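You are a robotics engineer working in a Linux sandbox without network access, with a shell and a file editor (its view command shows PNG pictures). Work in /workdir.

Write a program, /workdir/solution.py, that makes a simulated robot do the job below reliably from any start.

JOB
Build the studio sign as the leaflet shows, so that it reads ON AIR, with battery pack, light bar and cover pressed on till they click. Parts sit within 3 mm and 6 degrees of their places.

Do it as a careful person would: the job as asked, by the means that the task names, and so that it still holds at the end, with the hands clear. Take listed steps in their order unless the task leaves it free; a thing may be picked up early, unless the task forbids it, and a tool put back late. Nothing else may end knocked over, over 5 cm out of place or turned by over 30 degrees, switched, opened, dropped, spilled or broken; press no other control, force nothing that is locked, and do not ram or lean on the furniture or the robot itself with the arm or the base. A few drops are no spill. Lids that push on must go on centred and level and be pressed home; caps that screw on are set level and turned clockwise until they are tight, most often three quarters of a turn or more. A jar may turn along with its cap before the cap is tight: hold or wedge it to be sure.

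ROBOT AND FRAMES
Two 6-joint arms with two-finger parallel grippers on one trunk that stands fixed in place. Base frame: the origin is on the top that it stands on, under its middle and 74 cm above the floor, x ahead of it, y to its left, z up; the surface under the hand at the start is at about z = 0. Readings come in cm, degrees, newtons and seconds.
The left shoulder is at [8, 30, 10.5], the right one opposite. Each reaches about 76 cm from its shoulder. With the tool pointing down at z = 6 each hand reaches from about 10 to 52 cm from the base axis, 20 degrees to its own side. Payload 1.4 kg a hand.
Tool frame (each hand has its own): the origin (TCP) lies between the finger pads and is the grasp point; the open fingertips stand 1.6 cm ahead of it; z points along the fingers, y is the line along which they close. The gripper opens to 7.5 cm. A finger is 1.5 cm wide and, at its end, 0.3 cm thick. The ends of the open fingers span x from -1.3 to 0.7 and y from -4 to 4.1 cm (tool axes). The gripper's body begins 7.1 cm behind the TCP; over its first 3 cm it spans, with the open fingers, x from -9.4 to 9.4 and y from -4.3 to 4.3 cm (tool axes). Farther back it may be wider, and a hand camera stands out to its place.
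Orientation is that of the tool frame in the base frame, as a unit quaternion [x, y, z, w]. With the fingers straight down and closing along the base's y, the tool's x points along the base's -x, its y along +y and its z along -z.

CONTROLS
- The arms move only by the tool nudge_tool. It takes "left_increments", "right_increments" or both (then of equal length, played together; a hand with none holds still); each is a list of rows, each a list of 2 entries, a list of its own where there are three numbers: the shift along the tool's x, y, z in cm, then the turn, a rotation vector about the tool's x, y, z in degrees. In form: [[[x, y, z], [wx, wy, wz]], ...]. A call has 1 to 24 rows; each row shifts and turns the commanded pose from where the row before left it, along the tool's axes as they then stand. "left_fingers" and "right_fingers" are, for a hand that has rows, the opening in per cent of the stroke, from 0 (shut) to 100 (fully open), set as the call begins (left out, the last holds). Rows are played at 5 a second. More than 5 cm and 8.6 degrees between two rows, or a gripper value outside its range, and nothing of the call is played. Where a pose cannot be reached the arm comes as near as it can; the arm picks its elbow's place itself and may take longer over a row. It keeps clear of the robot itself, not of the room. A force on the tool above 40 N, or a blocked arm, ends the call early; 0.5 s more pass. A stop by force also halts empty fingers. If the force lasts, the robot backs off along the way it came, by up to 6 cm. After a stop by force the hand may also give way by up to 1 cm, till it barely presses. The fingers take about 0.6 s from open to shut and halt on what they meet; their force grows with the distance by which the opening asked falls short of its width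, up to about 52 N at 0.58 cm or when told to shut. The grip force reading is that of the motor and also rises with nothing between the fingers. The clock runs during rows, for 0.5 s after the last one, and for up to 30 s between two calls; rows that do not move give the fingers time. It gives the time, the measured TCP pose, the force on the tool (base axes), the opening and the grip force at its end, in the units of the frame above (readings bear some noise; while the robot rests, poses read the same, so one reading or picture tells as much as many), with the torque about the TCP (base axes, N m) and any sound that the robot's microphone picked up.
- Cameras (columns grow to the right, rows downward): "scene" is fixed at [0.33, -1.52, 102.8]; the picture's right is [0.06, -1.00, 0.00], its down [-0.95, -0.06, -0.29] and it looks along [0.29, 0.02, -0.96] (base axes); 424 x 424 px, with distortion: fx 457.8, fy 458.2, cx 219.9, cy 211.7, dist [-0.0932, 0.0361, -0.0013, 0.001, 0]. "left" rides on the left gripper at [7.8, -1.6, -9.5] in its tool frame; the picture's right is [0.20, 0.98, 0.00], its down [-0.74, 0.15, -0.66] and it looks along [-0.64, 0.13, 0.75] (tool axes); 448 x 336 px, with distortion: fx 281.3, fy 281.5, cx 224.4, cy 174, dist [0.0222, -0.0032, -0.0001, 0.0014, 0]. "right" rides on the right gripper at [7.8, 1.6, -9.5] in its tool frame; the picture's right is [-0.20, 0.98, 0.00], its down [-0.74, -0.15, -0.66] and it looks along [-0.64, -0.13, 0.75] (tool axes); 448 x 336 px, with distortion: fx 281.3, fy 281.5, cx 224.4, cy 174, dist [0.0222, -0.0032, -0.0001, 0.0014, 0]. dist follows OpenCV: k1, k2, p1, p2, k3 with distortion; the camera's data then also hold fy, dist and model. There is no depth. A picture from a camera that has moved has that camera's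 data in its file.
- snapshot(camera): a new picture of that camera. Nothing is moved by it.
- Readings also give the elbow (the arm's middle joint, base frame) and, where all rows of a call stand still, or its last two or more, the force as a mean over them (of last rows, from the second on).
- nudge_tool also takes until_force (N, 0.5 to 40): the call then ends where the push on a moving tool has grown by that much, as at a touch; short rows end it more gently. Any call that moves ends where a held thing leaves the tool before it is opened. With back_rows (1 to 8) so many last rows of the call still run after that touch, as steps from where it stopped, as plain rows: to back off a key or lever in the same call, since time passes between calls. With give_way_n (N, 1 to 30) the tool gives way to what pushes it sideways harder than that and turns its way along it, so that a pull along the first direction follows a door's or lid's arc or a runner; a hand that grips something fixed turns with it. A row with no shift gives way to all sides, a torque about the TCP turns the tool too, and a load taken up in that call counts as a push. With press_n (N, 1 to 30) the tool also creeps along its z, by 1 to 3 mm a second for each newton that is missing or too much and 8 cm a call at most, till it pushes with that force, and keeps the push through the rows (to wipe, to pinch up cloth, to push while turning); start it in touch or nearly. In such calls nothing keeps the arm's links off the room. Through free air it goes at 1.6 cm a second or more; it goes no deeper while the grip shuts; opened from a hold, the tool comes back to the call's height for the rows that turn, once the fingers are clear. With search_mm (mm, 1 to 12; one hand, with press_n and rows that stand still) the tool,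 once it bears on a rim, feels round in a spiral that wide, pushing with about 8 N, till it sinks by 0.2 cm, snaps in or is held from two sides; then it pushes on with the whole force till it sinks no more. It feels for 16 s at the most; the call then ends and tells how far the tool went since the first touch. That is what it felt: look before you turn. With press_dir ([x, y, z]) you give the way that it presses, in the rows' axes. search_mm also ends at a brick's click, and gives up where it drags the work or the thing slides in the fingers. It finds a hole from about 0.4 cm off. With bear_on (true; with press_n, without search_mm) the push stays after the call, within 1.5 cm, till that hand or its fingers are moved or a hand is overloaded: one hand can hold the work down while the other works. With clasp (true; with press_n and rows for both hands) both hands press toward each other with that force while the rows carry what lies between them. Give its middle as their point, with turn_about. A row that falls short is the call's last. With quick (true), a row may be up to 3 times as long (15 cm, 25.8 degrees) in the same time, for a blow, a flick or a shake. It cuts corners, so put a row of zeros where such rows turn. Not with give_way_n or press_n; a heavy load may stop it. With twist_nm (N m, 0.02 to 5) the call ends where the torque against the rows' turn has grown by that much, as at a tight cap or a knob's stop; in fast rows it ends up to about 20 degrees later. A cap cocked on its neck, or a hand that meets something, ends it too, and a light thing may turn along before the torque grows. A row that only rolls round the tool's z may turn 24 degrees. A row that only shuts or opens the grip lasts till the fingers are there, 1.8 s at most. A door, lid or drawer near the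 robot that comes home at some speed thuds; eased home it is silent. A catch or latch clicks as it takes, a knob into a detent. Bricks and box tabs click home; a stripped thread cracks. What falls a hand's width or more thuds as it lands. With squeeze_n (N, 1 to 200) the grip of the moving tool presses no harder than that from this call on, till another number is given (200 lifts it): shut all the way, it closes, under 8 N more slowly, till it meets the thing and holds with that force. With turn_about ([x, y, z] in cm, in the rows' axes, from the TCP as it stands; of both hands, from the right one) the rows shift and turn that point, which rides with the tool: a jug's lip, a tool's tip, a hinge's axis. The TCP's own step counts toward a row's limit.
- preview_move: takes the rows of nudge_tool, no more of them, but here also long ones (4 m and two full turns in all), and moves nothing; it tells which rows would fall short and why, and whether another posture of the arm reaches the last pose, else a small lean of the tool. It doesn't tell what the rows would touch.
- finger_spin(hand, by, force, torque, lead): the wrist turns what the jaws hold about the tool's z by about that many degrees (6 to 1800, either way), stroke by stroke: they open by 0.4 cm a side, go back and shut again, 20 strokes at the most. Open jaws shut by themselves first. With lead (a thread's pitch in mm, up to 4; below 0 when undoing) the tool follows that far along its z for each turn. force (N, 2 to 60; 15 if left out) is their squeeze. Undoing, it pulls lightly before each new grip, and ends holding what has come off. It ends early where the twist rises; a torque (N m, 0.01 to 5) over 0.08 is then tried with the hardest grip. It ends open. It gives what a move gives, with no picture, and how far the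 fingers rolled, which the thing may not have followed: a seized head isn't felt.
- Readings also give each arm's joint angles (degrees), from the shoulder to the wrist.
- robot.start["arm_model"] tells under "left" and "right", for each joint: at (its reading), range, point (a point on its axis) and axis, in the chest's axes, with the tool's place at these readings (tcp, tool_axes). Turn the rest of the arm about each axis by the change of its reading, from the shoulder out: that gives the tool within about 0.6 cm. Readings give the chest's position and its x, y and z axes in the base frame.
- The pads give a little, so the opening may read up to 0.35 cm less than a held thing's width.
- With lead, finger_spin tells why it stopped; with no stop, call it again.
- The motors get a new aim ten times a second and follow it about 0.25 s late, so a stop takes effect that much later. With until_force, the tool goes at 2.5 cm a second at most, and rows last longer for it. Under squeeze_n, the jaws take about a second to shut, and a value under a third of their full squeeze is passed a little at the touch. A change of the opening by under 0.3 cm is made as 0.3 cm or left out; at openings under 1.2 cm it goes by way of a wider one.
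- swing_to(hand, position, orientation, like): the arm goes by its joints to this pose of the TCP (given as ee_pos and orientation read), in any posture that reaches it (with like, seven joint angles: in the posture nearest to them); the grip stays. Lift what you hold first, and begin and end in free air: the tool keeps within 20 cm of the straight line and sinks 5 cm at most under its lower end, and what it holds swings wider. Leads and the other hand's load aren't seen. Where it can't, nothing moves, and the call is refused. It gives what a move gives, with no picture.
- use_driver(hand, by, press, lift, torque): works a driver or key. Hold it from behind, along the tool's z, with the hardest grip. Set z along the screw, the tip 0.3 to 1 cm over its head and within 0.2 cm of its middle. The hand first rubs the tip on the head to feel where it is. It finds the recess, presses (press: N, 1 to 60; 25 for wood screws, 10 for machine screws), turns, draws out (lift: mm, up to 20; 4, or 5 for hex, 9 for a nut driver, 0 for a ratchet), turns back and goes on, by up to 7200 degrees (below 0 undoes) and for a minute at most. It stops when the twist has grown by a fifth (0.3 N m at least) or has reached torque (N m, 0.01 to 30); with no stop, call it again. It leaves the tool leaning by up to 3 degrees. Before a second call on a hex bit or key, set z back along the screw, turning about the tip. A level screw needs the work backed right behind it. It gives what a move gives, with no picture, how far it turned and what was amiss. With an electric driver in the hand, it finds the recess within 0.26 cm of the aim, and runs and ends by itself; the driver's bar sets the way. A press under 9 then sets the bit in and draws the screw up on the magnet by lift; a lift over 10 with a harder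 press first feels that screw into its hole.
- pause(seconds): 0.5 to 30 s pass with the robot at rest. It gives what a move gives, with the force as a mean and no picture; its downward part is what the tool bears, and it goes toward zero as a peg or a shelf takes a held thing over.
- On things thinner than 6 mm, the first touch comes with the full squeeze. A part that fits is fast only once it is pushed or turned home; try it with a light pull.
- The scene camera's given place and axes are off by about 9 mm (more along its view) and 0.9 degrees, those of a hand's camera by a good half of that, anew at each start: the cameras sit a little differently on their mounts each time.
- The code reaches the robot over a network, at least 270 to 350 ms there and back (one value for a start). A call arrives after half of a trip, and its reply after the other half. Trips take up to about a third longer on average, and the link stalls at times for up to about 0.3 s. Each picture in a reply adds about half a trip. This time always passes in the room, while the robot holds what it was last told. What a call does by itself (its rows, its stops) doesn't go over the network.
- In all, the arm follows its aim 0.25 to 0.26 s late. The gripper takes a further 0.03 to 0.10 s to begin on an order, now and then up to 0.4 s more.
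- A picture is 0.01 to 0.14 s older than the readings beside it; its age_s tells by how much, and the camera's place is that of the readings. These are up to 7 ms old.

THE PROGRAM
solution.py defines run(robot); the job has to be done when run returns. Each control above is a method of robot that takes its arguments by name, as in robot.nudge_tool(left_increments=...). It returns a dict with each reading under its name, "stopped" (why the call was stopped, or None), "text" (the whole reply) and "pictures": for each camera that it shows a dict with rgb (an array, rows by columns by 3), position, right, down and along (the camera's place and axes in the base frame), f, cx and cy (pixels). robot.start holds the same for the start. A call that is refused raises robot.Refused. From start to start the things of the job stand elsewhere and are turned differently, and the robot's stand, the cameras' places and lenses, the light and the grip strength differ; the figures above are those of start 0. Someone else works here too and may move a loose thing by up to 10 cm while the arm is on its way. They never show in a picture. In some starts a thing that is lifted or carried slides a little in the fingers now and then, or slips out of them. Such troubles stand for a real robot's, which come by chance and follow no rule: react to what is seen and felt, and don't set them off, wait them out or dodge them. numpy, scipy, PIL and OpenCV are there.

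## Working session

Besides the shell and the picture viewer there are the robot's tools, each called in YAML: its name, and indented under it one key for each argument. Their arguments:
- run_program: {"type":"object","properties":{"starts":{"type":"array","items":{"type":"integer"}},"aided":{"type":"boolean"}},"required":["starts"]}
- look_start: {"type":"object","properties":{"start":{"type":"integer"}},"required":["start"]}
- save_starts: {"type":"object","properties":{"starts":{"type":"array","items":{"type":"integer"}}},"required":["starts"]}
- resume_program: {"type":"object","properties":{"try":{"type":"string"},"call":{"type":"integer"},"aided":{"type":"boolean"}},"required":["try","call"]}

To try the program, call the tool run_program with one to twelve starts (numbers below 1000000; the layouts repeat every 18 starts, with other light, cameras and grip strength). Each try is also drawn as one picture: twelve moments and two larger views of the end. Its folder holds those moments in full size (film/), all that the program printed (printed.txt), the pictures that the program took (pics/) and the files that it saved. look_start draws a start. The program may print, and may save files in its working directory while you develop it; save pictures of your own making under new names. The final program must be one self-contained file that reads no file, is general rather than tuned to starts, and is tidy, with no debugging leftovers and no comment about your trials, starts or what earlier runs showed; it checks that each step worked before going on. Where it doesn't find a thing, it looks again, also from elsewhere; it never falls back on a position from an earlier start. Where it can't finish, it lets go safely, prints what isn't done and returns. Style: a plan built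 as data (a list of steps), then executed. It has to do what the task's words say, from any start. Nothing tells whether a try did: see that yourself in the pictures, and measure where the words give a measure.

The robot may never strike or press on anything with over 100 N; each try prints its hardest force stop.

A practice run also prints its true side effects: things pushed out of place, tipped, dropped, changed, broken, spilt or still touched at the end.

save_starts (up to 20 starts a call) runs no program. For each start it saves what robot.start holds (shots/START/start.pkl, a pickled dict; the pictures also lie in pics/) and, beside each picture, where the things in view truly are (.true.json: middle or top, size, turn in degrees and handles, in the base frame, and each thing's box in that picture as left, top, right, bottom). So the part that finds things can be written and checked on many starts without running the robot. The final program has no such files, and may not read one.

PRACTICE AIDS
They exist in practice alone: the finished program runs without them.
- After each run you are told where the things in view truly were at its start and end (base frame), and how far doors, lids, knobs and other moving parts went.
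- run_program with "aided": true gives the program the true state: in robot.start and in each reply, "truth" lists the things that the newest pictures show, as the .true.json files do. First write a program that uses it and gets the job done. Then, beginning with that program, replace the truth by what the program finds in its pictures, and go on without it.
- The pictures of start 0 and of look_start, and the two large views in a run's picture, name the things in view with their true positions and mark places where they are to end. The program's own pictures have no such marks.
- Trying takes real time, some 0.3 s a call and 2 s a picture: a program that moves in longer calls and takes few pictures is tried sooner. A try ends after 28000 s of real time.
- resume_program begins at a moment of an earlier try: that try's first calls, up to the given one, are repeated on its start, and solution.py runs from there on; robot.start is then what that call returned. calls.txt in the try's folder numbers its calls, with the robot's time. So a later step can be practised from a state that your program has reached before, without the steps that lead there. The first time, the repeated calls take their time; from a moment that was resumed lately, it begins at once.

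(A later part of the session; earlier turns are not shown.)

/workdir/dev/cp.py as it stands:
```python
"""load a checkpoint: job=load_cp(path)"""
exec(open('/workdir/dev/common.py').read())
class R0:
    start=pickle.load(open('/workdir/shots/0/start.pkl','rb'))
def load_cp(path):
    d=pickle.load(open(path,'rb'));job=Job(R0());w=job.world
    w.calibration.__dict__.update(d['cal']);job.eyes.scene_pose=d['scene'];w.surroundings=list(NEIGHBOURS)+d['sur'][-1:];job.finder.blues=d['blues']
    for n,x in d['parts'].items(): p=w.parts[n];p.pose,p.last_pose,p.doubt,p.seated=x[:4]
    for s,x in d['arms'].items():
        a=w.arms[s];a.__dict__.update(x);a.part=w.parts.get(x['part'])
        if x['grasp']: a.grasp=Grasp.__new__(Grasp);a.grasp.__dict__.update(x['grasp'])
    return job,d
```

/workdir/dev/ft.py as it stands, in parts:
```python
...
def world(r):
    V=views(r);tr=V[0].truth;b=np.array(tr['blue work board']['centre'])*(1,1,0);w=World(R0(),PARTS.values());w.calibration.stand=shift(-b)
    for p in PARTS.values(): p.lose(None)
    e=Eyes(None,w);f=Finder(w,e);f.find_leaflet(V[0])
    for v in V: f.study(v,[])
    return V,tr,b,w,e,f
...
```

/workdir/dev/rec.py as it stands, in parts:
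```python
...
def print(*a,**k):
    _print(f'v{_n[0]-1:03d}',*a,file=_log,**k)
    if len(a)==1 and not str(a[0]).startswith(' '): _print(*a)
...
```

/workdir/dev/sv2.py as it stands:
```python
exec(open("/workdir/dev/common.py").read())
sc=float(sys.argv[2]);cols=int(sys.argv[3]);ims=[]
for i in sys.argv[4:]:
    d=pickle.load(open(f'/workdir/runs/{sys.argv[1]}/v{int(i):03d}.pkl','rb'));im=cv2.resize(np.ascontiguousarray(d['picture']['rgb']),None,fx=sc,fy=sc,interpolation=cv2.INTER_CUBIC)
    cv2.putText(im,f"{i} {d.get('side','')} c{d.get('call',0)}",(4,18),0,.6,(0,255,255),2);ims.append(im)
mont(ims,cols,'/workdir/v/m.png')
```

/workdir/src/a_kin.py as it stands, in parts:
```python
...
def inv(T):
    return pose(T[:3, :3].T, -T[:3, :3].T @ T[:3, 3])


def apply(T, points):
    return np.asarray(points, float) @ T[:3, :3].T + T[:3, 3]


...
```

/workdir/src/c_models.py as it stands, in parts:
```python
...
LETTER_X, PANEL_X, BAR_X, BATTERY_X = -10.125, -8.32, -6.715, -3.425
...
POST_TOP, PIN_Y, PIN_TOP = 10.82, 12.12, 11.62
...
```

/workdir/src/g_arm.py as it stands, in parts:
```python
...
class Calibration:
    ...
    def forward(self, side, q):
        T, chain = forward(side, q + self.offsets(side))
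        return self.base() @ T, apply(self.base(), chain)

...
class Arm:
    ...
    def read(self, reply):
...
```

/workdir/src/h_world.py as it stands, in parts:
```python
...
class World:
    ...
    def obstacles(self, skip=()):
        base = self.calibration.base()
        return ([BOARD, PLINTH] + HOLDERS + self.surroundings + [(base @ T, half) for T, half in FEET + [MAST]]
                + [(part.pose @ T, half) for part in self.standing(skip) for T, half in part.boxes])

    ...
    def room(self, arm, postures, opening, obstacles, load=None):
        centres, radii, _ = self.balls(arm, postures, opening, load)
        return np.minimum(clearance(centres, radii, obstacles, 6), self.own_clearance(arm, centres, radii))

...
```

```bash
cd /workdir && export OMP_NUM_THREADS=1 OPENBLAS_NUM_THREADS=1 && python3 dev/sv2.py 048_start562 1.3 3 69 70 71 72 74 75; grep -n "^\[2[67][0-9]\|^\[28[0-9]" runs/048_start562/moves.txt | cut -c1-420; cat src/g_arm.py
```

```text
118:[262, 'left', 48, 0, [56.383, 19.302, 87.654, 41.728, 72.052, -28.648], [-90.0, 36.0, 40.0, 80.0, 90.0, 0.0], [-90.115, 36.959, 38.013, 80.409, 89.346, -0.055], [-1.0, -1.0, -1.0, 1.0, -1.0, -1.0], [-1.0, 1.0, -1.0, 1.0, -1.0, -1.0], [-0.535, -1.332, -1.05, 0.81, -0.9, -0.73], [-0.535, 1.435, -1.05, 0.81, -0.9, -0.73], [-0.2, -1.4, 0.2], [0.07, 0.03, 0.07]]
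119:[264, 'right', 28, 0, [-79.809, -17.925, 96.016, 78.231, 90.237, 0.148], [68.875, -1.042, 119.887, 48.94, 103.144, 20.739], [69.473, -1.236, 120.091, 49.028, 102.928, 21.265], [-1.0, -1.0, -1.0, 1.0, 1.0, -1.0], [1.0, 1.0, 1.0, -1.0, 1.0, -1.0], [-0.535, -0.707, -1.05, 0.81, 0.9, -0.73], [0.535, 0.947, 1.05, -0.81, 0.9, -0.73], [0.6, 0.7, 1.8], [-0.01, 0.11, -0.07]]
120:[267, 'right', 2, 0, [69.588, -1.236, 120.3, 48.886, 103.032, 21.139], [68.811, -0.507, 118.658, 49.479, 103.141, 20.796], [68.912, -0.852, 118.826, 49.365, 103.457, 20.75], [1.0, 1.0, 1.0, -1.0, 1.0, -1.0], [-1.0, 1.0, -1.0, 1.0, 1.0, -1.0], [0.419, 0.947, 0.84, -0.668, 0.796, -0.604], [-0.535, 0.958, -1.05, 0.81, 0.9, -0.73], [-1.7, -5.1, -2.4], [0.13, 0.06, -0.04]]
121:[269, 'right', 5, 0, [68.912, -0.852, 118.953, 49.365, 103.491, 20.75], [67.511, 3.159, 122.006, 42.462, 103.013, 19.411], [67.355, 3.13, 121.774, 43.185, 103.061, 19.333], [-1.0, 1.0, -1.0, 1.0, 1.0, -1.0], [-1.0, 1.0, 1.0, -1.0, -1.0, -1.0], [-0.535, 0.958, -1.176, 0.81, 0.866, -0.73], [-0.535, 0.983, 1.05, -0.81, -0.9, -0.73], [-4.1, -1.2, 6.3], [0.41, -0.89, -0.05]]
122:[270, 'right', 4, 0, [67.355, 3.13, 121.774, 43.185, 103.061, 19.333], [67.16, 4.415, 123.106, 40.115, 102.987, 19.058], [67.355, 3.201, 122.054, 42.686, 103.282, 19.333], [-1.0, 1.0, 1.0, -1.0, -1.0, -1.0], [-1.0, 1.0, 1.0, -1.0, -1.0, -1.0], [-0.535, 0.983, 1.05, -0.81, -0.9, -0.73], [-0.535, 0.983, 1.05, -0.81, -0.9, -0.73], [-7.6, -3.6, 12.8], [0.6, -1.6, -0.07]]
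123:[272, 'right', 5, 0, [67.355, 3.201, 122.054, 42.652, 103.338, 19.333], [68.887, -0.193, 118.369, 49.821, 103.332, 20.788], [68.486, 1.09, 119.659, 46.734, 103.382, 20.149], [0.0, 0.0, 0.0, 0.0, 0.0, 0.0], [1.0, -1.0, -1.0, 1.0, 0.0, 1.0], [-0.0, -0.0, 0.0, 0.034, -0.056, 0.0], [0.535, -0.975, -1.05, 0.81, 0.0, 0.73], [1.0, -0.2, -3.2], [0.03, -0.06, 0.08]]
124:[274, 'right', 6, 0, [68.486, 1.09, 119.659, 46.734, 103.382, 20.149], [63.966, 3.782, 106.054, 63.452, 91.715, 2.083], [63.766, 3.47, 106.475, 63.074, 91.33, 2.276], [1.0, -1.0, -1.0, 1.0, 0.0, 1.0], [-1.0, 1.0, -1.0, 1.0, -1.0, -1.0], [0.535, -0.975, -1.05, 0.81, 0.0, 0.73], [-0.535, 1.017, -1.05, 0.81, -0.9, -0.73], [-3.4, -4.2, -3.2], [0.04, -0.12, -0.08]]
125:[278, 'right', 6, 0, [63.766, 3.455, 106.51, 63.068, 91.33, 2.284], [68.3, -0.891, 119.229, 49.068, 102.528, 20.448], [68.176, -1.029, 119.326, 49.08, 102.05, 19.556], [-1.0, 1.0, -1.0, 1.0, -1.0, -1.0], [1.0, -1.0, 1.0, -1.0, 1.0, 1.0], [-0.535, 1.032, -1.085, 0.816, -0.9, -0.738], [0.535, -0.954, 1.05, -0.81, 0.9, 0.73], [4.1, 4.6, 2.0], [-0.08, 0.11, 0.09]]
126:[280, 'right', 5, 0, [68.296, -1.255, 119.602, 48.957, 102.137, 19.72], [67.48, 2.899, 122.352, 42.162, 102.782, 19.472], [67.692, 2.949, 122.263, 42.348, 102.851, 19.72], [1.0, -1.0, 1.0, -1.0, 1.0, 1.0], [-1.0, 1.0, 1.0, -1.0, 1.0, -1.0], [0.414, -0.729, 0.773, -0.687, 0.813, 0.566], [-0.535, 0.981, 1.05, -0.81, 0.9, -0.73], [-0.4, 0.4, 2.8], [-0.03, 0.11, -0.02]]
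127:[281, 'right', 4, 0, [67.692, 2.949, 122.263, 42.348, 102.851, 19.72], [67.121, 4.169, 123.435, 39.814, 102.756, 19.109], [67.341, 3.913, 123.335, 40.452, 102.655, 19.72], [-1.0, 1.0, 1.0, -1.0, 1.0, -1.0], [-1.0, 1.0, 1.0, -1.0, -1.0, -1.0], [-0.535, 0.981, 1.05, -0.81, 0.9, -0.73], [-0.535, 0.984, 1.05, -0.81, -0.9, -0.73], [-1.8, 1.3, 6.4], [0.07, -0.11, -0.12]]
128:[282, 'right', 1, 0, [67.341, 3.913, 123.335, 40.452, 102.655, 19.72], [67.066, 4.265, 123.335, 39.946, 102.655, 19.076], [67.266, 3.975, 123.335, 40.452, 102.545, 19.644], [-1.0, 1.0, 1.0, -1.0, -1.0, -1.0], [-1.0, 1.0, 1.0, -1.0, -1.0, -1.0], [-0.535, 0.984, 1.05, -0.81, -0.9, -0.73], [-0.535, 0.984, 1.05, -0.81, -0.9, -0.73], [-4.7, 0.5, 7.5], [0.16, -0.43, -0.14]]
129:[283, 'right', 1, 0, [67.266, 3.975, 123.335, 40.452, 102.545, 19.644], [67.004, 4.258, 123.335, 39.944, 102.545, 19.036], [67.235, 3.975, 123.337, 40.389, 102.46, 19.545], [-1.0, 1.0, 1.0, -1.0, -1.0, -1.0], [-1.0, 1.0, 1.0, -1.0, -1.0, -1.0], [-0.535, 0.984, 1.05, -0.81, -0.9, -0.73], [-0.535, 0.984, 1.05, -0.81, -0.9, -0.73], [-6.7, -1.2, 8.1], [0.33, -0.81, -0.23]]
130:[285, 'right', 6, 0, [66.781, 4.1, 123.352, 39.674, 101.836, 18.246], [66.781, 1.713, 118.589, 46.823, 101.836, 18.246], [66.179, 2.518, 118.932, 44.989, 101.335, 17.059], [-1.0, 1.0, 1.0, -1.0, -1.0, -1.0], [-1.0, -1.0, -1.0, 1.0, -1.0, -1.0], [-0.081, 0.86, 1.034, -0.095, -0.276, 0.57], [-0.535, -0.997, -1.05, 0.81, -0.9, -0.73], [-1.2, 0.3, -3.9], [0.09, 0.01, -0.05]]
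131:[286, 'right', 22, 0, [66.179, 2.518, 118.932, 44.989, 101.335, 17.059], [41.999, 19.893, 77.795, 69.251, 53.211, 89.56], [42.102, 19.189, 77.515, 69.411, 54.645, 89.354], [-1.0, -1.0, -1.0, 1.0, -1.0, -1.0], [-1.0, 1.0, -1.0, 1.0, -1.0, 1.0], [-0.535, -0.997, -1.05, 0.81, -0.9, -0.73], [-0.535, 1.262, -1.05, 0.81, -0.9, 0.73], [-7.4, -3.7, -4.3], [-0.02, -0.18, -0.01]]
132:[289, 'left', 40, 0, [-90.115, 36.959, 38.013, 80.409, 89.346, -0.055], [82.226, -24.09, 102.953, 69.711, 117.879, -67.664], [80.968, -22.62, 101.314, 70.151, 116.837, -68.045], [-1.0, 1.0, -1.0, 1.0, -1.0, -1.0], [-1.0, 1.0, 1.0, -1.0, 1.0, 1.0], [-0.535, 1.435, -1.05, 0.81, -0.9, -0.73], [-0.535, 0.674, 1.05, -0.81, 0.9, 0.73], [-0.6, -1.3, 3.9], [0.11, 0.05, -0.09]]


# ---------------------------------------------------------------- arms

class Trouble(Exception):
    """Something did not go as planned; the step may be tried again."""


BACKLASH = np.array([0.175, 0.1, 0.05, 0.07, 0.14, 0.05])


class Calibration:
    """A Kalman filter over where the robot stands on the site and how far each joint is off its reading.

    Its state: the stand (x, y, turn), then for each arm six lasting offsets and six that fade as the arm moves.
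    """

    LASTING = {"left": slice(3, 9), "right": slice(15, 21)}
    FADING = {"left": slice(9, 15), "right": slice(21, 27)}
    WANDER, FADE_TRAVEL = 0.3, 35.0
    MODEL_ERROR = np.diag([0.01, 0.01, 0.01, 0.03, 0.03, 0.03]) ** 2

    def __init__(self, stand):
        self.stand = stand
        self.state = np.zeros(27)
        self.covariance = np.diag([1.2, 1.2, 1.0] + ([1.6, 1.0, 1.0, 2.7, 2.5, 2.7] + [self.WANDER] * 6) * 2) ** 2

    def forget(self, side):
        self.covariance[self.LASTING[side], self.LASTING[side]] += np.eye(6)

    def base(self):
        return shift(*self.state[:2], 0) @ pose(rot(Z, self.state[2])) @ self.stand

    def offsets(self, side):
        return self.state[self.LASTING[side]] + self.state[self.FADING[side]]

    def forward(self, side, q):
        T, chain = forward(side, q + self.offsets(side))
        return self.base() @ T, apply(self.base(), chain)

    def inverse(self, side, T):
        return inverse(side, inv(self.base()) @ T) - self.offsets(side)

    def moved(self, side, change):
        keep = np.ones(27)
        keep[self.FADING[side]] = math.exp(-np.linalg.norm(change * JOINT_LEVER) / self.FADE_TRAVEL)
        self.state *= keep
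        self.covariance = self.covariance * np.outer(keep, keep) + np.diag((1 - keep ** 2) * self.WANDER ** 2)
        self.covariance[self.FADING[side], self.FADING[side]] += np.diag(np.minimum(np.abs(change), BACKLASH) ** 2 / 4)

    def jacobian(self, side, q, pivot):
        """The hand's twist about pivot for a change of the state."""
        J = np.zeros((6, 27))
        J[:2, :2] = np.eye(2)
        J[:, 2] = np.append(np.radians(np.cross(Z, pivot - (*self.state[:2], 0))), Z)
        T = self.forward(side, np.vstack([q, q + 0.01 * np.eye(6)]))[0]
        J[:, self.LASTING[side]] = J[:, self.FADING[side]] = np.column_stack(
            [untwist(A @ inv(T[0]), pivot) for A in T[1:]]) / 0.01
        return J

    def uncertainty(self, side, q, pivot):
        J = self.jacobian(side, q, pivot)
        return J @ self.covariance @ J.T + self.MODEL_ERROR

    def learn(self, side, q, pivot, H, g):
        """Takes in normal equations for the hand's twist about pivot."""
        J = self.jacobian(side, q, pivot)
        expected = H + H @ self.uncertainty(side, q, pivot) @ H + 1e-3 * np.eye(6)
        self.covariance = self.covariance * np.clip(g @ np.linalg.solve(expected, g) / 15, 1, 6)
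        soften = np.linalg.inv(np.eye(6) + H @ self.MODEL_ERROR)
        self.covariance = np.linalg.inv(np.linalg.inv(self.covariance) + J.T @ soften @ H @ J)
        self.state += self.covariance @ J.T @ soften @ g


STILL = [[0, 0, 0], [0, 0, 0]]
JOINT_STIFFNESS = np.array([1.4, 1.4, 1.4, 0.175, 0.175, 0.175])
JOINT_JITTER = np.array([0.08, 0.25, 0.2, 0.14, 0.14, 0.14])
FOLDED, STRETCHED = np.array([-80.0, -18, 96, 78, 90, 0]), np.array([-90.0, 36, 40, 80, 90, 0])
LEAN_ANGLES = np.arange(-9, 9.1, 0.25)
LEANS = np.array([pose(rot(X, angle)) for angle in LEAN_ANGLES])


def friction_band(q):
    return np.array([0.36, max(0.5, 0.031 * wrist_radius(q)), 1.0, 0.74, 0.76, 0.68])


class Arm:
    """One arm. Its joints stick until the command leads them by a certain band, so every move adds that lead."""

    def __init__(self, robot, side, calibration):
        self.robot, self.side, self.calibration = robot, side, calibration
        self.mount, self.rest = nominal_mount(side), FOLDED
        self.part, self.hold, self.grasp, self.hitch = None, None, None, None
        self.clicked = False
        self.lead, self.heading, self.bias = np.zeros((3, 6))
        self.q = np.delete(robot.start[side + "_joint angles"], 2)
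        self.read(robot.start)

    def is_parked(self):
        return np.abs(self.q - self.rest).max() < 5

    def band(self):
        return friction_band(self.q) + BACKLASH

    def drag(self, T):
        """The joints' friction (N) against lowering the tool from a pose."""
        above, below = self.joints(np.array([T, shift(0, 0, -0.1) @ T]))
        return 1000 * np.radians(np.abs(above - below)) @ (friction_band(above) * JOINT_STIFFNESS)

    def note(self, motors):
        """Takes in the motors' angles; the links follow them with some play."""
        q = np.clip(self.q, motors - BACKLASH, motors + BACKLASH)
        self.calibration.moved(self.side, q - self.q)
        self.lead = self.lead - (q - self.q)
        self.q = q

    def read(self, reply):
        self.reply = reply
        q = np.delete(reply[self.side + "_joint angles"], 2)
        T = pose(Rotation.from_quat(reply[self.side + "_orientation"]).as_matrix(), reply[self.side + "_ee_pos"])
        weight = np.array([4, 4, 4, 0.5, 0.5, 0.5])
        A = weight[:, None] * joint_jacobian(self.side, q)
        miss = weight * untwist(T @ inv(forward(self.side, q)[0]), T[:3, 3])
        self.note(q + np.linalg.solve(A.T @ A + np.eye(6), A.T @ miss))
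        self.opening = reply[self.side + "_opening"]

    def pose(self):
        return self.calibration.forward(self.side, self.q)[0]

    def joints(self, T):
        return self.calibration.inverse(self.side, T)

    def tool_for(self, place, part=None, hold=None):
        """The tool pose that has a part (the held one, if none is given) at a place.

        A tall part leans about its lower edge as far as it must to keep the joints off their limits.
        """
        part, hold = (self.part, self.hold) if part is None else (part, hold)
        if not part.tall:
            return place @ inv(hold)
        tools = place @ LEANS @ inv(hold)
        return tools[(np.minimum(leeway(self.joints(tools)), 3) - np.abs(LEAN_ANGLES) / 5).argmax()]

    def nudge(self, rows, advance=0, **options):
        """Plays rows that advance the joints' command by so much, and takes in what came of it."""
        reply = self.robot.nudge_tool(**{self.side + "_increments": rows}, **options)
        self.lead = self.lead + advance
        self.read(reply)
        self.hitch = self.reply["stopped"] or ("out of reach" if "out of reach" in self.reply["text"] else None)
        if self.hitch:
            self.lead, self.heading = np.zeros(6), np.zeros(6)
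        self.clicked = self.clicked or any(sound in str(self.reply.get("heard")) for sound in ("snap", "click"))
        if self.part is not None and ("left the tool" in (self.hitch or "")
                                      or self.opening < self.grasp.width - min(0.8, 0.6 * self.grasp.width)):
            part, self.part = self.part, None
            part.lose(self.pose() @ self.hold)
            raise Trouble(f"the {part.name} slipped out of the {self.side} hand")

    def command(self, aims):
        """Plays rows that take the joints' command through the aims; tells whether all of them were played."""
        dense = [self.q + self.lead]
        for aim in aims:
            T = forward(self.side, np.linspace(dense[-1], aim, 4))[0]
            distance, angle = 3 * np.max([gap(A, B) for A, B in zip(T, T[1:])], 0)
            dense += list(np.linspace(dense[-1], aim, 1 + max(1, math.ceil(max(distance / 4.7, angle / 8.2))))[1:])
        for batch in np.array_split(np.arange(1, len(dense)), math.ceil((len(dense) - 1) / 24)):
            T = forward(self.side, np.array(dense[batch[0] - 1:batch[-1] + 1]))[0]
            steps = [inv(A) @ B for A, B in zip(T, T[1:])]
            self.nudge([[S[:3, 3].tolist(), rotvec(S[:3, :3]).tolist()] for S in steps], dense[batch[-1]] - dense[batch[0] - 1])
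            if self.hitch:
                return False
        return True

    def follow(self, postures, touching=False, bias=None):
        """Takes the joints through the postures; a bias makes the tool bear on what it touches.

        In free air, whatever lead remains is known to be the band.
        """
        aims, before, band = [], self.q + self.bias * (bias is not None), self.band()
        self.bias = np.zeros(6) if bias is None else bias
        for q in np.array(postures) + self.bias:
            self.heading = np.where(np.abs(q - before) > 0.01, np.sign(q - before), self.heading)
            aims.append(q + self.heading * band)
            before = q
        done = self.command(aims + aims[-1:])
        if not touching and bias is None:
            self.lead = self.heading * self.band()
        return done

    def sweep(self, corners, speed):
        """Runs along a path in joint space, starting and ending gently."""
        line = np.vstack([self.q] + [joint_line(a, b, 0.5) for a, b in zip([self.q] + corners[1:], corners[1:])])
        T = forward(self.side, line)[0]
        cost = [max(d / speed, a / (2.1 * speed), 1e-6) for d, a in (gap(A, B) for A, B in zip(T, T[1:]))]
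        clock = np.append(0, np.cumsum(cost))
        n = math.ceil(clock[-1] + 2.5)
        pace = np.minimum(np.minimum(np.arange(1, n + 1) / 2, np.arange(n, 0, -1) / 3.5), 1)
        ticks = np.cumsum(pace) / pace.sum() * clock[-1]
        return self.follow(np.column_stack([np.interp(ticks, clock, joint) for joint in line.T]))

    def slide(self, *goals, step=0.7, start=None, **options):
        """Takes the tool along straight lines."""
        tools = [self.pose() if start is None else start]
        for goal in goals:
            distance, angle = gap(tools[-1], goal)
            n = max(1, math.ceil(max(distance / step, angle / (4 * step))))
            tools += [blend(tools[-1], goal, (i + 1) / n) for i in range(n)]
        postures = self.joints(np.array(tools[1:]))
        if leeway(postures).min() < -2:
            raise Trouble("a straight move is out of reach")
        if not self.follow(postures, **options):
            raise Trouble(f"the {self.side} arm was stopped: {self.hitch}")

    def settle(self, goal, points, tolerance, tries=5):
        """Brings points (tool frame) to where the goal pose has them, moving as few joints as will do."""
        for attempt in range(tries + 1):
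            T = self.calibration.forward(self.side, np.vstack([self.q, self.q + 0.01 * np.eye(6)]))[0]
            places = np.array([apply(A, points).ravel() for A in T])
            miss = apply(goal, points).ravel() - places[0]
            error = np.linalg.norm(miss.reshape(-1, 3), axis=1).max()
            if error < tolerance or attempt == tries:
                return error
            J = (places[1:] - places[0]).T / 0.01
            options = []
            for used in lattice(*[(0, 1)] * 6)[1:]:
                change = np.linalg.lstsq(J * used, miss, rcond=None)[0] * used
                jitter = JOINT_JITTER * used * np.where(change * self.heading > 0, 0.6, 1)
                options.append((((miss - J @ change) ** 2).sum() + ((J * jitter) ** 2).sum() + change @ change / 3000, change))
            self.follow([self.q + min(options, key=lambda option: option[0])[1]])

    def jacobian(self, point):
        return self.calibration.jacobian(self.side, self.q, apply(self.pose(), point))[:, Calibration.LASTING[self.side]]

    def bias_for(self, point, force):
        """The lead of the joints' command that makes a point (tool frame) bear with a force (N)."""
        return np.degrees(np.array(force) @ self.jacobian(point)[:3] / 100) / JOINT_STIFFNESS

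    def give(self, point):
        """The matrix that turns a force (N) at a point (tool frame) into how far the joints let it yield."""
        return self.jacobian(point)[:3] @ self.bias_for(point, np.eye(3)).T

    def push(self, point, forces):
        """Bears on what the tool touches at a point (tool frame) with each of the forces (N) in turn."""
        yielding = np.linalg.solve(self.jacobian(point), np.append(unit(np.sum(forces, 0)), (0, 0, 0)))
        self.heading = np.zeros(6)
        leads = self.bias_for(point, forces) + np.clip(2 * yielding, -1, 1) * self.band()
        return self.command(np.clip(self.q + leads, JOINT_LOW - 2, JOINT_HIGH + 2))

    def relax(self):
        self.heading = np.zeros(6)
        self.command([self.q + self.lead / 2, self.q])

    def fingers(self, opening):
        self.nudge([STILL], **{self.side + "_fingers": float(np.clip(100 * opening / STROKE, 0, 100))})

    def boxes(self, q=None):
        """The arm as obstacles."""
        T, chain = self.calibration.forward(self.side, self.q if q is None else q)
        return gripper_boxes(T, self.mount, self.opening) + link_boxes(chain)
```

View /workdir/v/m.png

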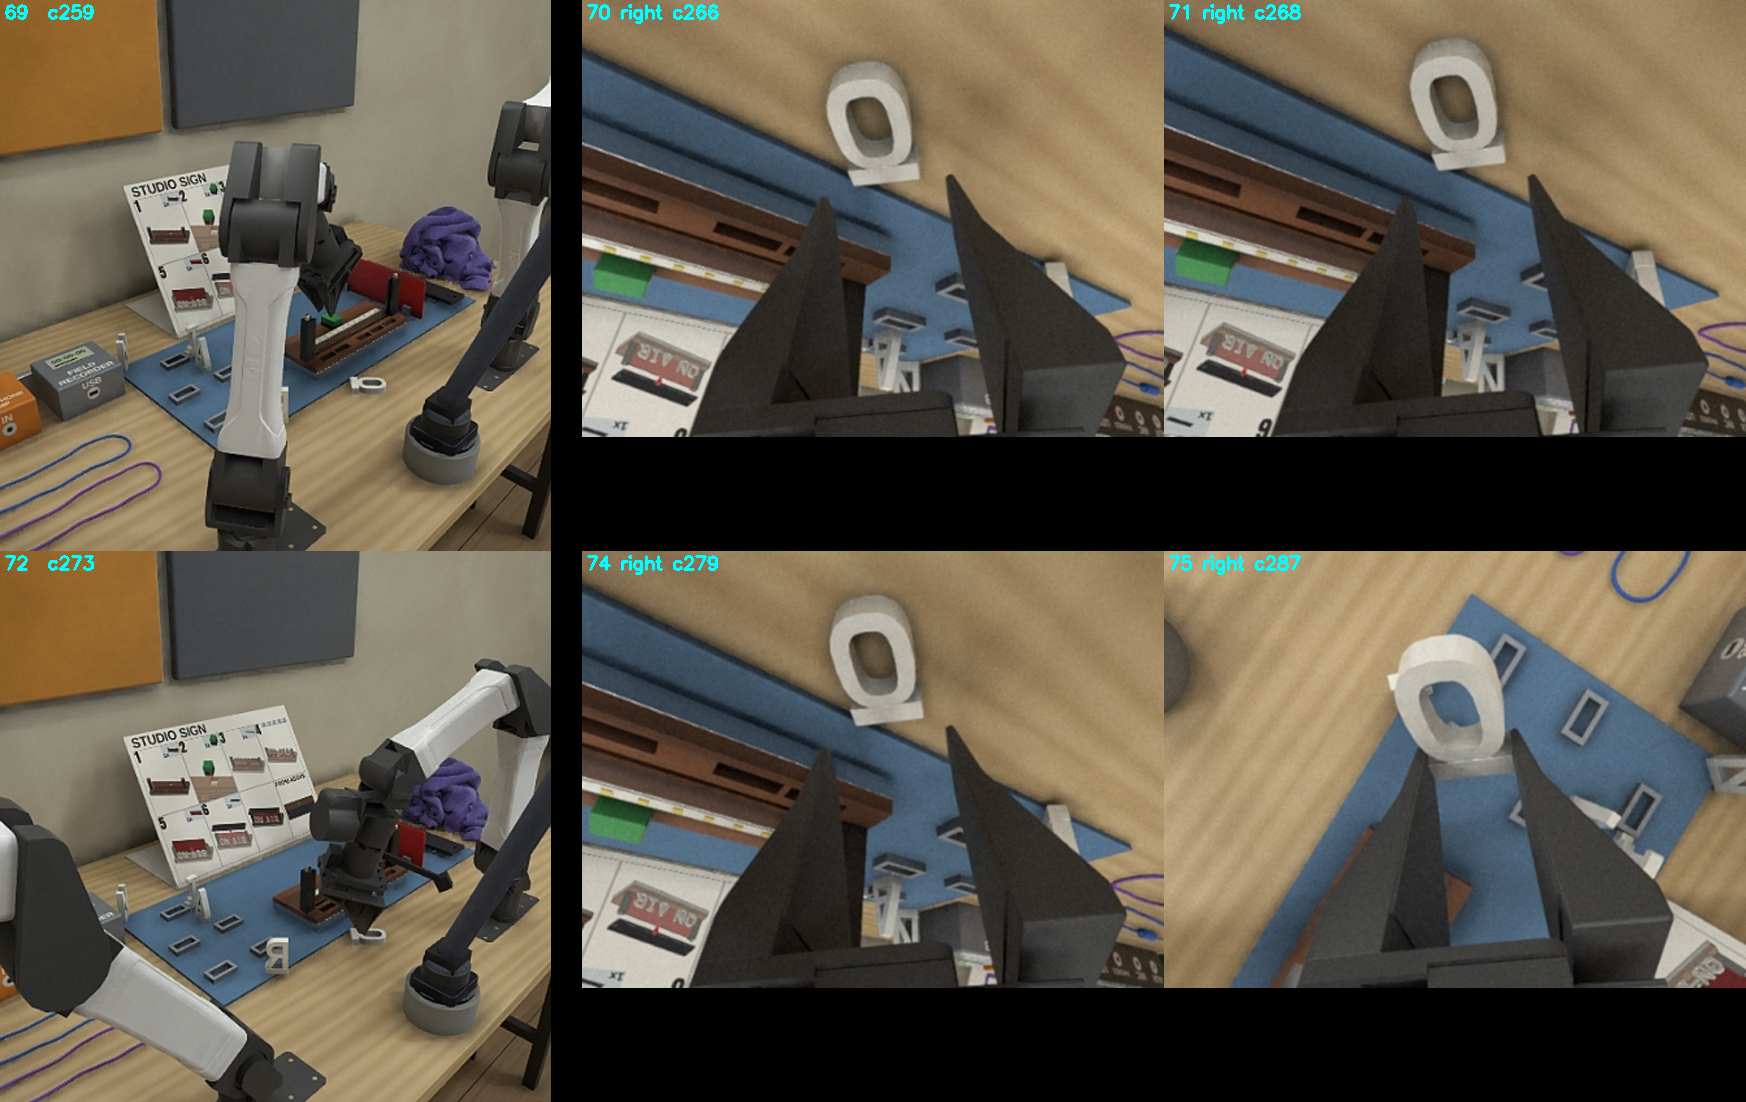

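```bash
cd /workdir && cat src/e_hand.py src/f_space.py src/h_world.py; cat > /tmp/t.py <<'E'
exec(open('/workdir/dev/cp.py').read())
print(sorted(glob.glob('/workdir/runs/048_start562/cp*')))
job,d=load_cp('/workdir/runs/048_start562/cp_0272.pkl');arm=job.world.arms['right']
for q in ([67.355, 3.13, 121.774, 43.185, 103.061, 19.333],[67.355, 3.201, 122.054, 42.686, 103.282, 19.333],[67.692, 2.949, 122.263, 42.348, 102.851, 19.72],[67.341, 3.913, 123.335, 40.452, 102.655, 19.72],[67.235, 3.975, 123.337, 40.389, 102.46, 19.545]):
    q=np.array(q);T=arm.calibration.forward('right',q)[0]
    print(T[:3,3],apply(inv(T),[(PANEL_X,PIN_Y,PIN_TOP),(PANEL_X-.76,PIN_Y-1.3,POST_TOP),(PANEL_X-.76,PIN_Y+.7,POST_TOP)]).ravel(),job.world.room(arm,q[None],5.3,job.world.obstacles([job.world.parts['letter O']])))
E
python3 /tmp/t.py
```

```text
# ---------------------------------------------------------------- the gripper as its own camera sees it

STROKE = 7.5
FINGER = {"tip out": (0.53, 0.26, 1.67), "tip in": (0.48, 0.0, 1.62), "tip far": (-0.78, -0.03, 1.5),
          "knee": (0.54, 0.75, -1.09), "flank": (0.545, 1.62, -3.17), "shoulder": (0.54, 2.1, -4.29),
          "root in": (0.66, 0.35, -6.05), "root far": (-7.49, 0.37, -6.05),
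          "heel": (0.54, 2.5, -5.3), "root out": (0.66, 2.65, -6.2)}
FINGER_HULLS = (("tip out", "tip in", "tip far", "knee", "root in", "root far"),
                ("knee", "flank", "shoulder", "heel", "root out", "root in", "root far"))


def nominal_mount(side):
    s = SIDE[side]
    u, _, v = np.linalg.svd([[0.2029 * s, -0.7387, -0.6428], [0.9792, 0.153 * s, 0.1332 * s], [0, -0.6564, 0.7544]])
    return pose(u @ v, (7.79, -1.61 * s, -9.49))


def finger_point(name, sign, opening):
    x, y, z = FINGER[name]
    return np.array([x, sign * (y + opening / 2), z])


def finger_outline(mount, opening):
    """Points and tangents (tool frame) on the silhouette of both fingers."""
    points, tangents = [], []
    for sign in (-1, 1):
        lines = [("tip out", "knee", 7, 1), ("knee", "flank", 7, 1), ("flank", "shoulder", 7, 1),
                 ("tip out", "tip in", 2, 1)]
        beyond = sign * mount[1, 3] - opening / 2
        if beyond < -0.6:
            lines += [("tip in", "tip far", 3, 1), ("tip far", "root far", 14, 0.62)]
        if beyond > 0.5:
            lines += [("tip in", "root in", 12, 0.82)]
        for a, b, n, share in lines:
            a, b = finger_point(a, sign, opening), finger_point(b, sign, opening)
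            points += [a + (b - a) * share * (i + 1) / (n + 1) for i in range(n)]
            tangents += [unit(b - a)] * n
    return np.array(points), np.array(tangents)


def finger_hulls(opening):
    return [[finger_point(name, sign, opening) for name in names] for sign in (-1, 1) for names in FINGER_HULLS]


def gripper_mask(view, mount, opening):
    """The pixels that the camera's own gripper covers."""
    hulls = finger_hulls(opening)
    hulls += [lattice((front, -6), span, (-6.05, -8.5))
              for front, span in ((0.66, (opening / 2 - 3.6, opening / 2 + 2.6)), (-1.2, (-opening / 2 - 2.7, 4)))]
    return cover(view, [apply(view.T @ inv(mount), hull) for hull in hulls], 3)


def fit_mount(side, shots):
    """The camera's true pose in the tool frame, from (view, opening) pairs that show the fingers, and its merit."""
    mount = nominal_mount(side)
    for view, _ in shots:
        view.T = mount
    samples = [(view, *finger_outline(mount, opening)) for view, opening in shots]
    motion, _, fit = match_edges(lambda _: samples, mount[:3, 3], 0.5 ** 2 * np.eye(6))
    return inv(motion) @ mount, fit.mean()


# ---------------------------------------------------------------- free space

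def finger_balls():
    """Balls (x, y from the pad outward, z, radius) that fill one finger."""
    balls = []
    for z in (1.45, 1.0, 0.5, -0.1, -0.8, -1.6, -2.5, -3.6, -4.9):
        inner = np.interp(z, (-6.05, 1.62), (0.36, 0))
        r = (np.interp(z, (-6.2, -4.29, -1.09, 1.67), (2.75, 2.1, 0.75, 0.26)) - inner) / 2
        near, far = 0.58 - r, np.interp(z, (-6.05, 1.5), (-7.9, -0.8)) + r
        balls += [(x, inner + r, z, r) for x in np.linspace(far, near, math.ceil((near - far) / (0.35 + r)) + 1)]
    return np.array(balls)


FINGER_BALLS = finger_balls()
BODY_BALLS = np.array([(x, y, -7.9, 1.8) for x in (-7.7, -5.3, -2.9, -0.6) for y in (-2.7, 0, 2.7)]
                      + [(-4.4, 0, z, 3.9) for z in (-11, -14, -17)] + [(x, 0, -12, 1.7) for x in (0.5, 3, 5.5)])


def gripper_balls(mount, opening):
    outward = FINGER_BALLS + (0, opening / 2, 0, 0)
    camera = np.append(mount[:3, 3] - mount[:3, 2], 2.6)
    return np.vstack([outward, outward * (1, -1, 1, 1), BODY_BALLS, camera])


def gripper_boxes(T, mount, opening):
    return [box((-9.9, -5, -9.6), (1.4, 5, -5.8), T), box((-8.2, -3.8, -19), (-0.6, 3.8, -9), T),
            box((-1, -1.7, -13.7), (7.2, 1.7, -10.3), T), box((-2.4, -2.4, -3.6), (2.4, 2.4, 1.2), T @ mount)] + [
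        box((far, -wide, z - 2.6), (0.6, wide, z), T) for z, far, wide in
        ((1.7, -3.2, opening / 2 + 0.75), (-0.9, -5.6, opening / 2 + 1.8), (-3.5, -8, opening / 2 + 2.7))]


def link_boxes(chain):
    across = np.cross(Z, chain[2] - chain[0] + 1e-6)
    return [box((-r, -r, -r), (r, r, np.linalg.norm(b - a) + r), pose(tool_axes(b - a, across), a))
            for a, b, r in zip([chain[0] * (1, 1, 0), *chain], chain, (5, 4.5, 5, 4, 3.5))]


def link_balls(chain):
    """Balls along the upper arm, the forearm and the wrist, for chains as forward gives them."""
    shoulder, elbow, pitch, wrist, motor = np.moveaxis(chain, -2, 0)
    centres = [shoulder + s * (elbow - shoulder) for s in (0.25, 0.5, 0.75)]
    centres += [elbow + s * (pitch - elbow) for s in (0, 0.2, 0.4, 0.6, 0.8)] + [pitch, wrist, motor]
    return np.stack(centres, -2), np.array([5, 5, 5, 6, 6, 5.5, 5, 5, 5, 4.5, 4.2])


def shell_balls(shape):
    """Small balls all over a shape's bounding box."""
    r = min(0.45, (shape.high - shape.low).min() / 2)
    axes = [np.linspace(a + r, b - r, math.ceil((b - a - 2 * r) / 1.1) + 1) for a, b in zip(shape.low, shape.high)]
    centres = lattice(*axes)
    return np.column_stack([centres, np.full(len(centres), r)])


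def box(low, high, T=None):
    """An obstacle: its centre's pose and its half sizes."""
    low, high = np.array(low, float), np.array(high, float)
    return (np.eye(4) if T is None else T) @ shift((low + high) / 2), (high - low) / 2


def grown(boxes, by):
    return [(T, half + by) for T, half in boxes]


def clearance(centres, radii, boxes, enough=4.0, table=0.0):
    """For each set of balls (n, k, 3), the least gap to the table and the boxes, up to enough."""
    n, k = centres.shape[:2]
    flat = centres.reshape(-1, 3).astype(np.float32)
    radii = np.tile(radii, n).astype(np.float32)
    bottom = flat[:, 2] - radii
    gaps = np.minimum(bottom - table, enough)
    slack = radii + enough
    for T, half in boxes:
        extent = np.abs(T[:3, :3]) @ half
        near = np.flatnonzero(bottom < T[2, 3] + extent[2] + enough)
        for axis in (1, 0):
            near = near[np.abs(flat[near, axis] - T[axis, 3]) < extent[axis] + slack[near]]
        if len(near):
            beyond = np.abs((flat[near] - T[:3, 3]) @ T[:3, :3]) - half
            distance = np.linalg.norm(np.maximum(beyond, 0), axis=1) + np.minimum(beyond.max(1), 0)
            gaps[near] = np.minimum(gaps[near], distance - radii[near])
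    return gaps.reshape(n, k).min(1)


def ball_gap(a, b):
    """The least gap between two sets of balls (rows of x, y, z, radius)."""
    return (cdist(a[:, :3], b[:, :3]) - a[:, 3:] - b[:, 3]).min()


def carried(T, balls):
    return np.column_stack([apply(T, balls[:, :3]), balls[:, 3]])


def screened(boxes, points, eye):
    """Which of the points the boxes hide from the eye."""
    hidden = np.zeros(len(points), bool)
    for T, half in boxes:
        start = (points - T[:3, 3]) @ T[:3, :3]
        ray = (eye - points) @ T[:3, :3] + 1e-9
        a, b = (-half - start) / ray, (half - start) / ray
        hidden |= np.maximum(np.minimum(a, b).max(1), 0) < np.minimum(np.maximum(a, b).min(1), 1)
    return hidden


JOINT_LEVER = np.array([0.7, 0.7, 0.6, 0.45, 0.35, 0.25])


def joint_line(a, b, step=1.0):
    """Postures from a to b, so close that nothing on the arm moves much more than step between them."""
    n = max(1, math.ceil(np.linalg.norm((b - a) * JOINT_LEVER) / step))
    return a + np.linspace(0, 1, n + 1)[1:, None] * (b - a)


def passable(a, b, is_free):
    line = joint_line(a, b)
    return is_free(line[::-5]).all() and is_free(line).all()


def taut(path, is_free, rounds=80):
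    """A path with its corners cut as far as is free."""
    chance = np.random.default_rng(2)
    for _ in range(rounds):
        lengths = np.append(0, np.cumsum(np.linalg.norm(np.diff(path, axis=0) * JOINT_LEVER, axis=1)))
        cuts = np.sort(chance.uniform(0, lengths[-1], 2))
        i, j = np.searchsorted(lengths, cuts)
        a, b = np.transpose([np.interp(cuts, lengths, joint) for joint in np.transpose(path)])
        if i < j and np.linalg.norm((b - a) * JOINT_LEVER) < cuts[1] - cuts[0] - 1 and passable(a, b, is_free):
            path = path[:i] + [a, b] + path[j:]
    return path


def find_path(start, goal, is_free, rounds=600):
    """Corners of a free path in joint space (two trees grown toward each other), or None."""
    if passable(start, goal, is_free):
        return [start, goal]
    chance = np.random.default_rng(1)
    trees = [([start], [-1]), ([goal], [-1])]

    def grow(tree, aim):
        nodes, parents = tree
        nearest = int(np.linalg.norm((np.array(nodes) - aim) * JOINT_LEVER, axis=1).argmin())
        line = joint_line(nodes[nearest], aim)
        free = is_free(line)
        reached = len(line) if free.all() else int(free.argmin()) - 1
        if reached <= 0:
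            return False
        nodes.append(line[reached - 1])
        parents.append(nearest)
        return free.all()

    def branch(tree):
        nodes, parents = tree
        i, found = len(nodes) - 1, []
        while i >= 0:
            found.append(nodes[i])
            i = parents[i]
        return found

    for k in range(rounds):
        first, second = trees[k % 2], trees[1 - k % 2]
        stray = min(1.0, 0.3 + k / 40) * (chance.normal(size=6) * (20, 15, 20, 20, 20, 30) - (0, 15, 25, 10, 0, 0))
        if k > 30 and k % 3 == 0:
            first, second = sorted(trees, key=lambda tree: len(tree[0]))
            aim = first[0][chance.integers(len(first[0]))] + stray * chance.random()
        else:
            aim = start + chance.random() * (goal - start) + stray * (1 + (k > 200))
        grow(first, np.clip(aim, JOINT_LOW + 3, JOINT_HIGH - 3))
        if grow(second, first[0][-1]):
            path = branch(trees[0])[::-1] + branch(trees[1])[1:]
            short = [path[0]]
            i = 0
            while i < len(path) - 1:
                i = next((j for j in range(len(path) - 1, i + 1, -1) if passable(path[i], path[j], is_free)), i + 1)
                short.append(path[i])
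            return short
    return None


# ---------------------------------------------------------------- the work space and travel through it

BOARD = box((-BOARD_HALF[0], -BOARD_HALF[1], -1), (*BOARD_HALF, BOARD_TOP))
PLINTH = box((PLINTH_X - PLINTH_HALF[0], -PLINTH_HALF[1], 0), (PLINTH_X + PLINTH_HALF[0], PLINTH_HALF[1], PLINTH_TOP))
PANEL_CLIPS, COVER_RESTS = shift(0, -18.3, BOARD_TOP), shift(0, -29.5, 1.4)
HOLDERS = ([box((-0.76, -0.99, 0), (0.76, 0.99, POST_TOP), shift(PANEL_X, s * 11.81, 0)) for s in (-1, 1)]
           + [box((-0.34, -0.34, 0), (0.34, 0.34, PIN_TOP), shift(PANEL_X, s * PIN_Y, 0)) for s in (-1, 1)]
           + [box((-1.21, -2.31, BOARD_TOP), (1.21, 2.31, SOCKET_TOP), shift(x, y, 0)) for x, y in SOCKETS]
           + [box((x - 0.9, -1.3, 0), (x + 0.9, 1.3, 2), PANEL_CLIPS) for x in (-7.5, 7.5)]
           + [box((x - 0.6, -3.1, -0.8), (x + 0.6, 3.1, 0), COVER_RESTS) for x in (-9, 9)])
LEAFLET, LEAFLET_HALF = pose(rot(Y, 27), (16, 0, 0)), 21
NEIGHBOURS = [box((36, -150, 0), (50, 150, 100)), box((7.3, 37.2, 0), (17.8, 120, 6.5)), box((7.3, 46.5, 0), (18, 120, 8)),
              box((14, 52, 0), (40, 120, 28)), box((17.5, 36.8, 0), (20.2, 120, 3.2)), box((-16, -62, 0), (14, -38, 15))]
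FEET = [box((-5.5, -5.5, 0), (5.5, 5.5, 1)), box((-4, -4, 0), (4, 4, 6))] + [
    box((2, y - 10.5, 0), (10, y + 10.5, 1)) for y in (-FOOT_Y, FOOT_Y)]
MAST = box((-2.5, -2.5, 0), (2.5, 2.5, 120))
ABOVE_LOOSE_THINGS = 8.0


class World:
    """The arms, the parts and all that stands in the way, in the frame of the site."""

    def __init__(self, robot, parts):
        self.calibration = Calibration(np.eye(4))
        self.arms = {side: Arm(robot, side, self.calibration) for side in SIDE}
        self.parts = {part.name: part for part in parts}
        self.surroundings = []
        self.failures, self.fancy, self.chance = 0, np.zeros(3), np.random.default_rng(0)

    def think_again(self, failures):
        """After a failure other directions come into favour, so that the same thing is not simply tried again."""
        self.failures = min(failures, 3)
        self.fancy = self.failures * unit(self.chance.normal(size=3))

    def disfavour(self, directions):
        return np.linalg.norm(self.fancy) - directions @ self.fancy

    def other(self, arm):
        return self.arms["left" if arm.side == "right" else "right"]

    def free_arms(self):
        return [arm for arm in self.arms.values() if arm.part is None]

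    def on_bench(self, point):
        """Tells whether a point lies on the stretch of the table between the robot and the wall."""
        return apply(inv(self.calibration.base()), point)[0] > 0 and point[0] < 32 and abs(point[1]) < 58

    def holder(self, part):
        return next((arm for arm in self.arms.values() if arm.part is part), None)

    def standing(self, skip=()):
        """The parts whose places are known and that no hand holds."""
        return [part for part in self.parts.values() if part.pose is not None and not self.holder(part) and part not in skip]

    def obstacles(self, skip=()):
        base = self.calibration.base()
        return ([BOARD, PLINTH] + HOLDERS + self.surroundings + [(base @ T, half) for T, half in FEET + [MAST]]
                + [(part.pose @ T, half) for part in self.standing(skip) for T, half in part.boxes])

    def rooted(self, arm):
        """What an arm leaves in the way even when it is parked, with the berth that the robot gives it."""
        return grown(arm.boxes(arm.rest)[7:10], 1.2)

    def berth(self):
        """How much farther than from all else a hand must stay from the other arm's wrist, or the robot stops itself."""
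        return 2.2 + 0.5 * self.failures

    def balls(self, arm, postures, opening, load=None):
        """Centres and radii of the balls that fill the hand, its load (balls in the tool frame) and the arm."""
        T, chain = self.calibration.forward(arm.side, postures)
        hand = gripper_balls(arm.mount, opening)
        hand = hand if load is None else np.vstack([hand, load])
        links, radii = link_balls(chain)
        centres = hand[:, :3] @ T[:, :3, :3].transpose(0, 2, 1) + T[:, None, :3, 3]
        return np.concatenate([centres, links], 1), np.append(hand[:, 3], radii), T

    def own_clearance(self, arm, centres, radii):
        """The gap between a hand and its own arm's foot and upper arm."""
        hand, upper = centres[:, :-11], centres[:, -11:-8]
        foot = apply(self.calibration.base(), [(FOOT_X, SIDE[arm.side] * FOOT_Y, z) for z in (3, 9)])
        own = np.concatenate([upper, np.broadcast_to(foot, (len(centres), 2, 3))], 1)
        return (np.linalg.norm(hand[:, :, None] - own[:, None], axis=3) - radii[:-11, None] - 6).min((1, 2))

    def room(self, arm, postures, opening, obstacles, load=None):
        centres, radii, _ = self.balls(arm, postures, opening, load)
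        return np.minimum(clearance(centres, radii, obstacles, 6), self.own_clearance(arm, centres, radii))

    def margin(self, arm, q):
        spread = self.calibration.uncertainty(arm.side, q, self.calibration.forward(arm.side, q)[0][:3, 3])
        return 1.3 + 1.3 * math.sqrt(np.linalg.eigvalsh(spread[:3, :3])[-1])

    def load(self, arm):
        if arm.part is None:
            return None
        return carried(arm.hold, arm.part.balls)

    def route(self, arm, goal):
        """A path that keeps its distance and, but for its ends, stays above the loose things; None if there is none."""
        other = self.other(arm)
        rival, load = other.boxes(), self.load(arm)
        if self.room(arm, goal[None], arm.opening, self.obstacles() + rival[7:], load)[0] < -0.3:
            return None
        obstacles = self.obstacles() + rival + grown(rival[-1:], self.berth())
        if other.part is not None:
            obstacles += [(other.pose() @ other.hold @ T, half) for T, half in other.part.boxes]
        margin = self.margin(arm, goal)

        def measure(postures):
            centres, radii, T = self.balls(arm, postures, arm.opening, load)
            room = np.min([clearance(centres, radii, obstacles, margin + 1.1), self.own_clearance(arm, centres, radii),
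                           clearance(centres[:, -1:], radii[-1:] + self.berth(), rival, margin + 1.1, -math.inf)], 0)
            return room, (centres[..., 2] - radii).min(1), T[:, :3, 3]

        ends = np.array([arm.q, goal])
        end_room, end_low, end_place = measure(ends)

        def is_free(postures, extra=0):
            room, low, place = measure(postures)
            away = np.linalg.norm((postures[:, None] - ends) * JOINT_LEVER, axis=2)
            aside = np.linalg.norm((place[:, None] - end_place)[..., :2], axis=2)
            return ((leeway(postures) >= min(2, leeway(ends).min() - 1))
                    & (room >= np.minimum(margin + extra, (end_room - 0.15 + 0.15 * away).min(1)))
                    & (low >= np.minimum(ABOVE_LOOSE_THINGS, (end_low - 1.5 + 0.7 * aside).min(1))))

        path = find_path(arm.q, goal, is_free)
        return path if path is None or load is None else taut(path, lambda postures: is_free(postures, 1))

    def way(self, arm, goal, make_way=2):
        """A path to a posture, or None. The arms make way for each other if they must, so many times at most."""
        if leeway(goal) < -2:
            return None
        other = self.other(arm)
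        may_move = make_way and not other.is_parked()
        centres, radii, _ = self.balls(arm, goal[None], arm.opening, self.load(arm))
        crowded = may_move and clearance(centres, radii, other.boxes(), table=-math.inf)[0] < 4
        path = None if crowded else self.route(arm, goal)
        if path is None and may_move:
            self.travel(other, other.rest, make_way - 1)
            path = self.route(arm, goal)
        return path

    def go_along(self, arm, path):
        if not arm.sweep(path, 3.4 if arm.part is None else 2.6):
            raise Trouble(f"the {arm.side} arm was stopped on its way: {arm.hitch}")

    def travel(self, arm, goal, make_way=2):
        path = self.way(arm, goal, make_way)
        if path is None:
            raise Trouble(f"no free way for the {arm.side} arm")
        self.go_along(arm, path)

    def park(self):
        for arm in self.arms.values():
            if not arm.is_parked():
                self.travel(arm, arm.rest)
['/workdir/runs/048_start562/cp_0121.pkl', '/workdir/runs/048_start562/cp_0150.pkl', '/workdir/runs/048_start562/cp_0172.pkl', '/workdir/runs/048_start562/cp_0182.pkl', '/workdir/runs/048_start562/cp_0228.pkl', '/workdir/runs/048_start562/cp_0258.pkl', '/workdir/runs/048_start562/cp_0272.pkl', '/workdir/runs/048_start562/cp_0299.pkl', '/workdir/runs/048_start562/cp_0314.pkl', '/workdir/runs/048_start562/cp_0326.pkl', '/workdir/runs/048_start562/cp_0348.pkl', '/workdir/runs/048_start562/cp_0380.pkl', '/workdir/runs/048_start562/cp_0395.pkl', '/workdir/runs/048_start562/cp_0408.pkl', '/workdir/runs/048_start562/cp_0423.pkl', '/workdir/runs/048_start562/cp_0456.pkl', '/workdir/runs/048_start562/cp_0475.pkl', '/workdir/runs/048_start562/cp_0478.pkl', '/workdir/runs/048_start562/cp_0481.pkl', '/workdir/runs/048_start562/cp_0484.pkl',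 '/workdir/runs/048_start562/cp_0487.pkl', '/workdir/runs/048_start562/cp_0488.pkl', '/workdir/runs/048_start562/cp_0496.pkl', '/workdir/runs/048_start562/cp_0527.pkl', '/workdir/runs/048_start562/cp_0536.pkl']
[-17.34   8.5    3.28] [-10.69  -4.64  -5.31  -9.07  -4.95  -4.86 -10.46  -3.52  -4.67] [1.3]
[-17.27   8.51   3.14] [-10.69  -4.62  -5.41  -9.07  -4.93  -4.97 -10.46  -3.5   -4.78] [1.16]
[-17.53   8.71   3.16] [-10.76  -4.85  -5.36  -9.14  -5.17  -4.93 -10.53  -3.74  -4.71] [1.2]
[-17.41   8.69   2.3 ] [-10.92  -4.79  -6.26  -9.31  -5.11  -5.82 -10.68  -3.68  -5.61] [0.35]
[-17.4    8.69   2.26] [-10.9   -4.79  -6.32  -9.29  -5.11  -5.88 -10.67  -3.68  -5.67] [0.32]
```

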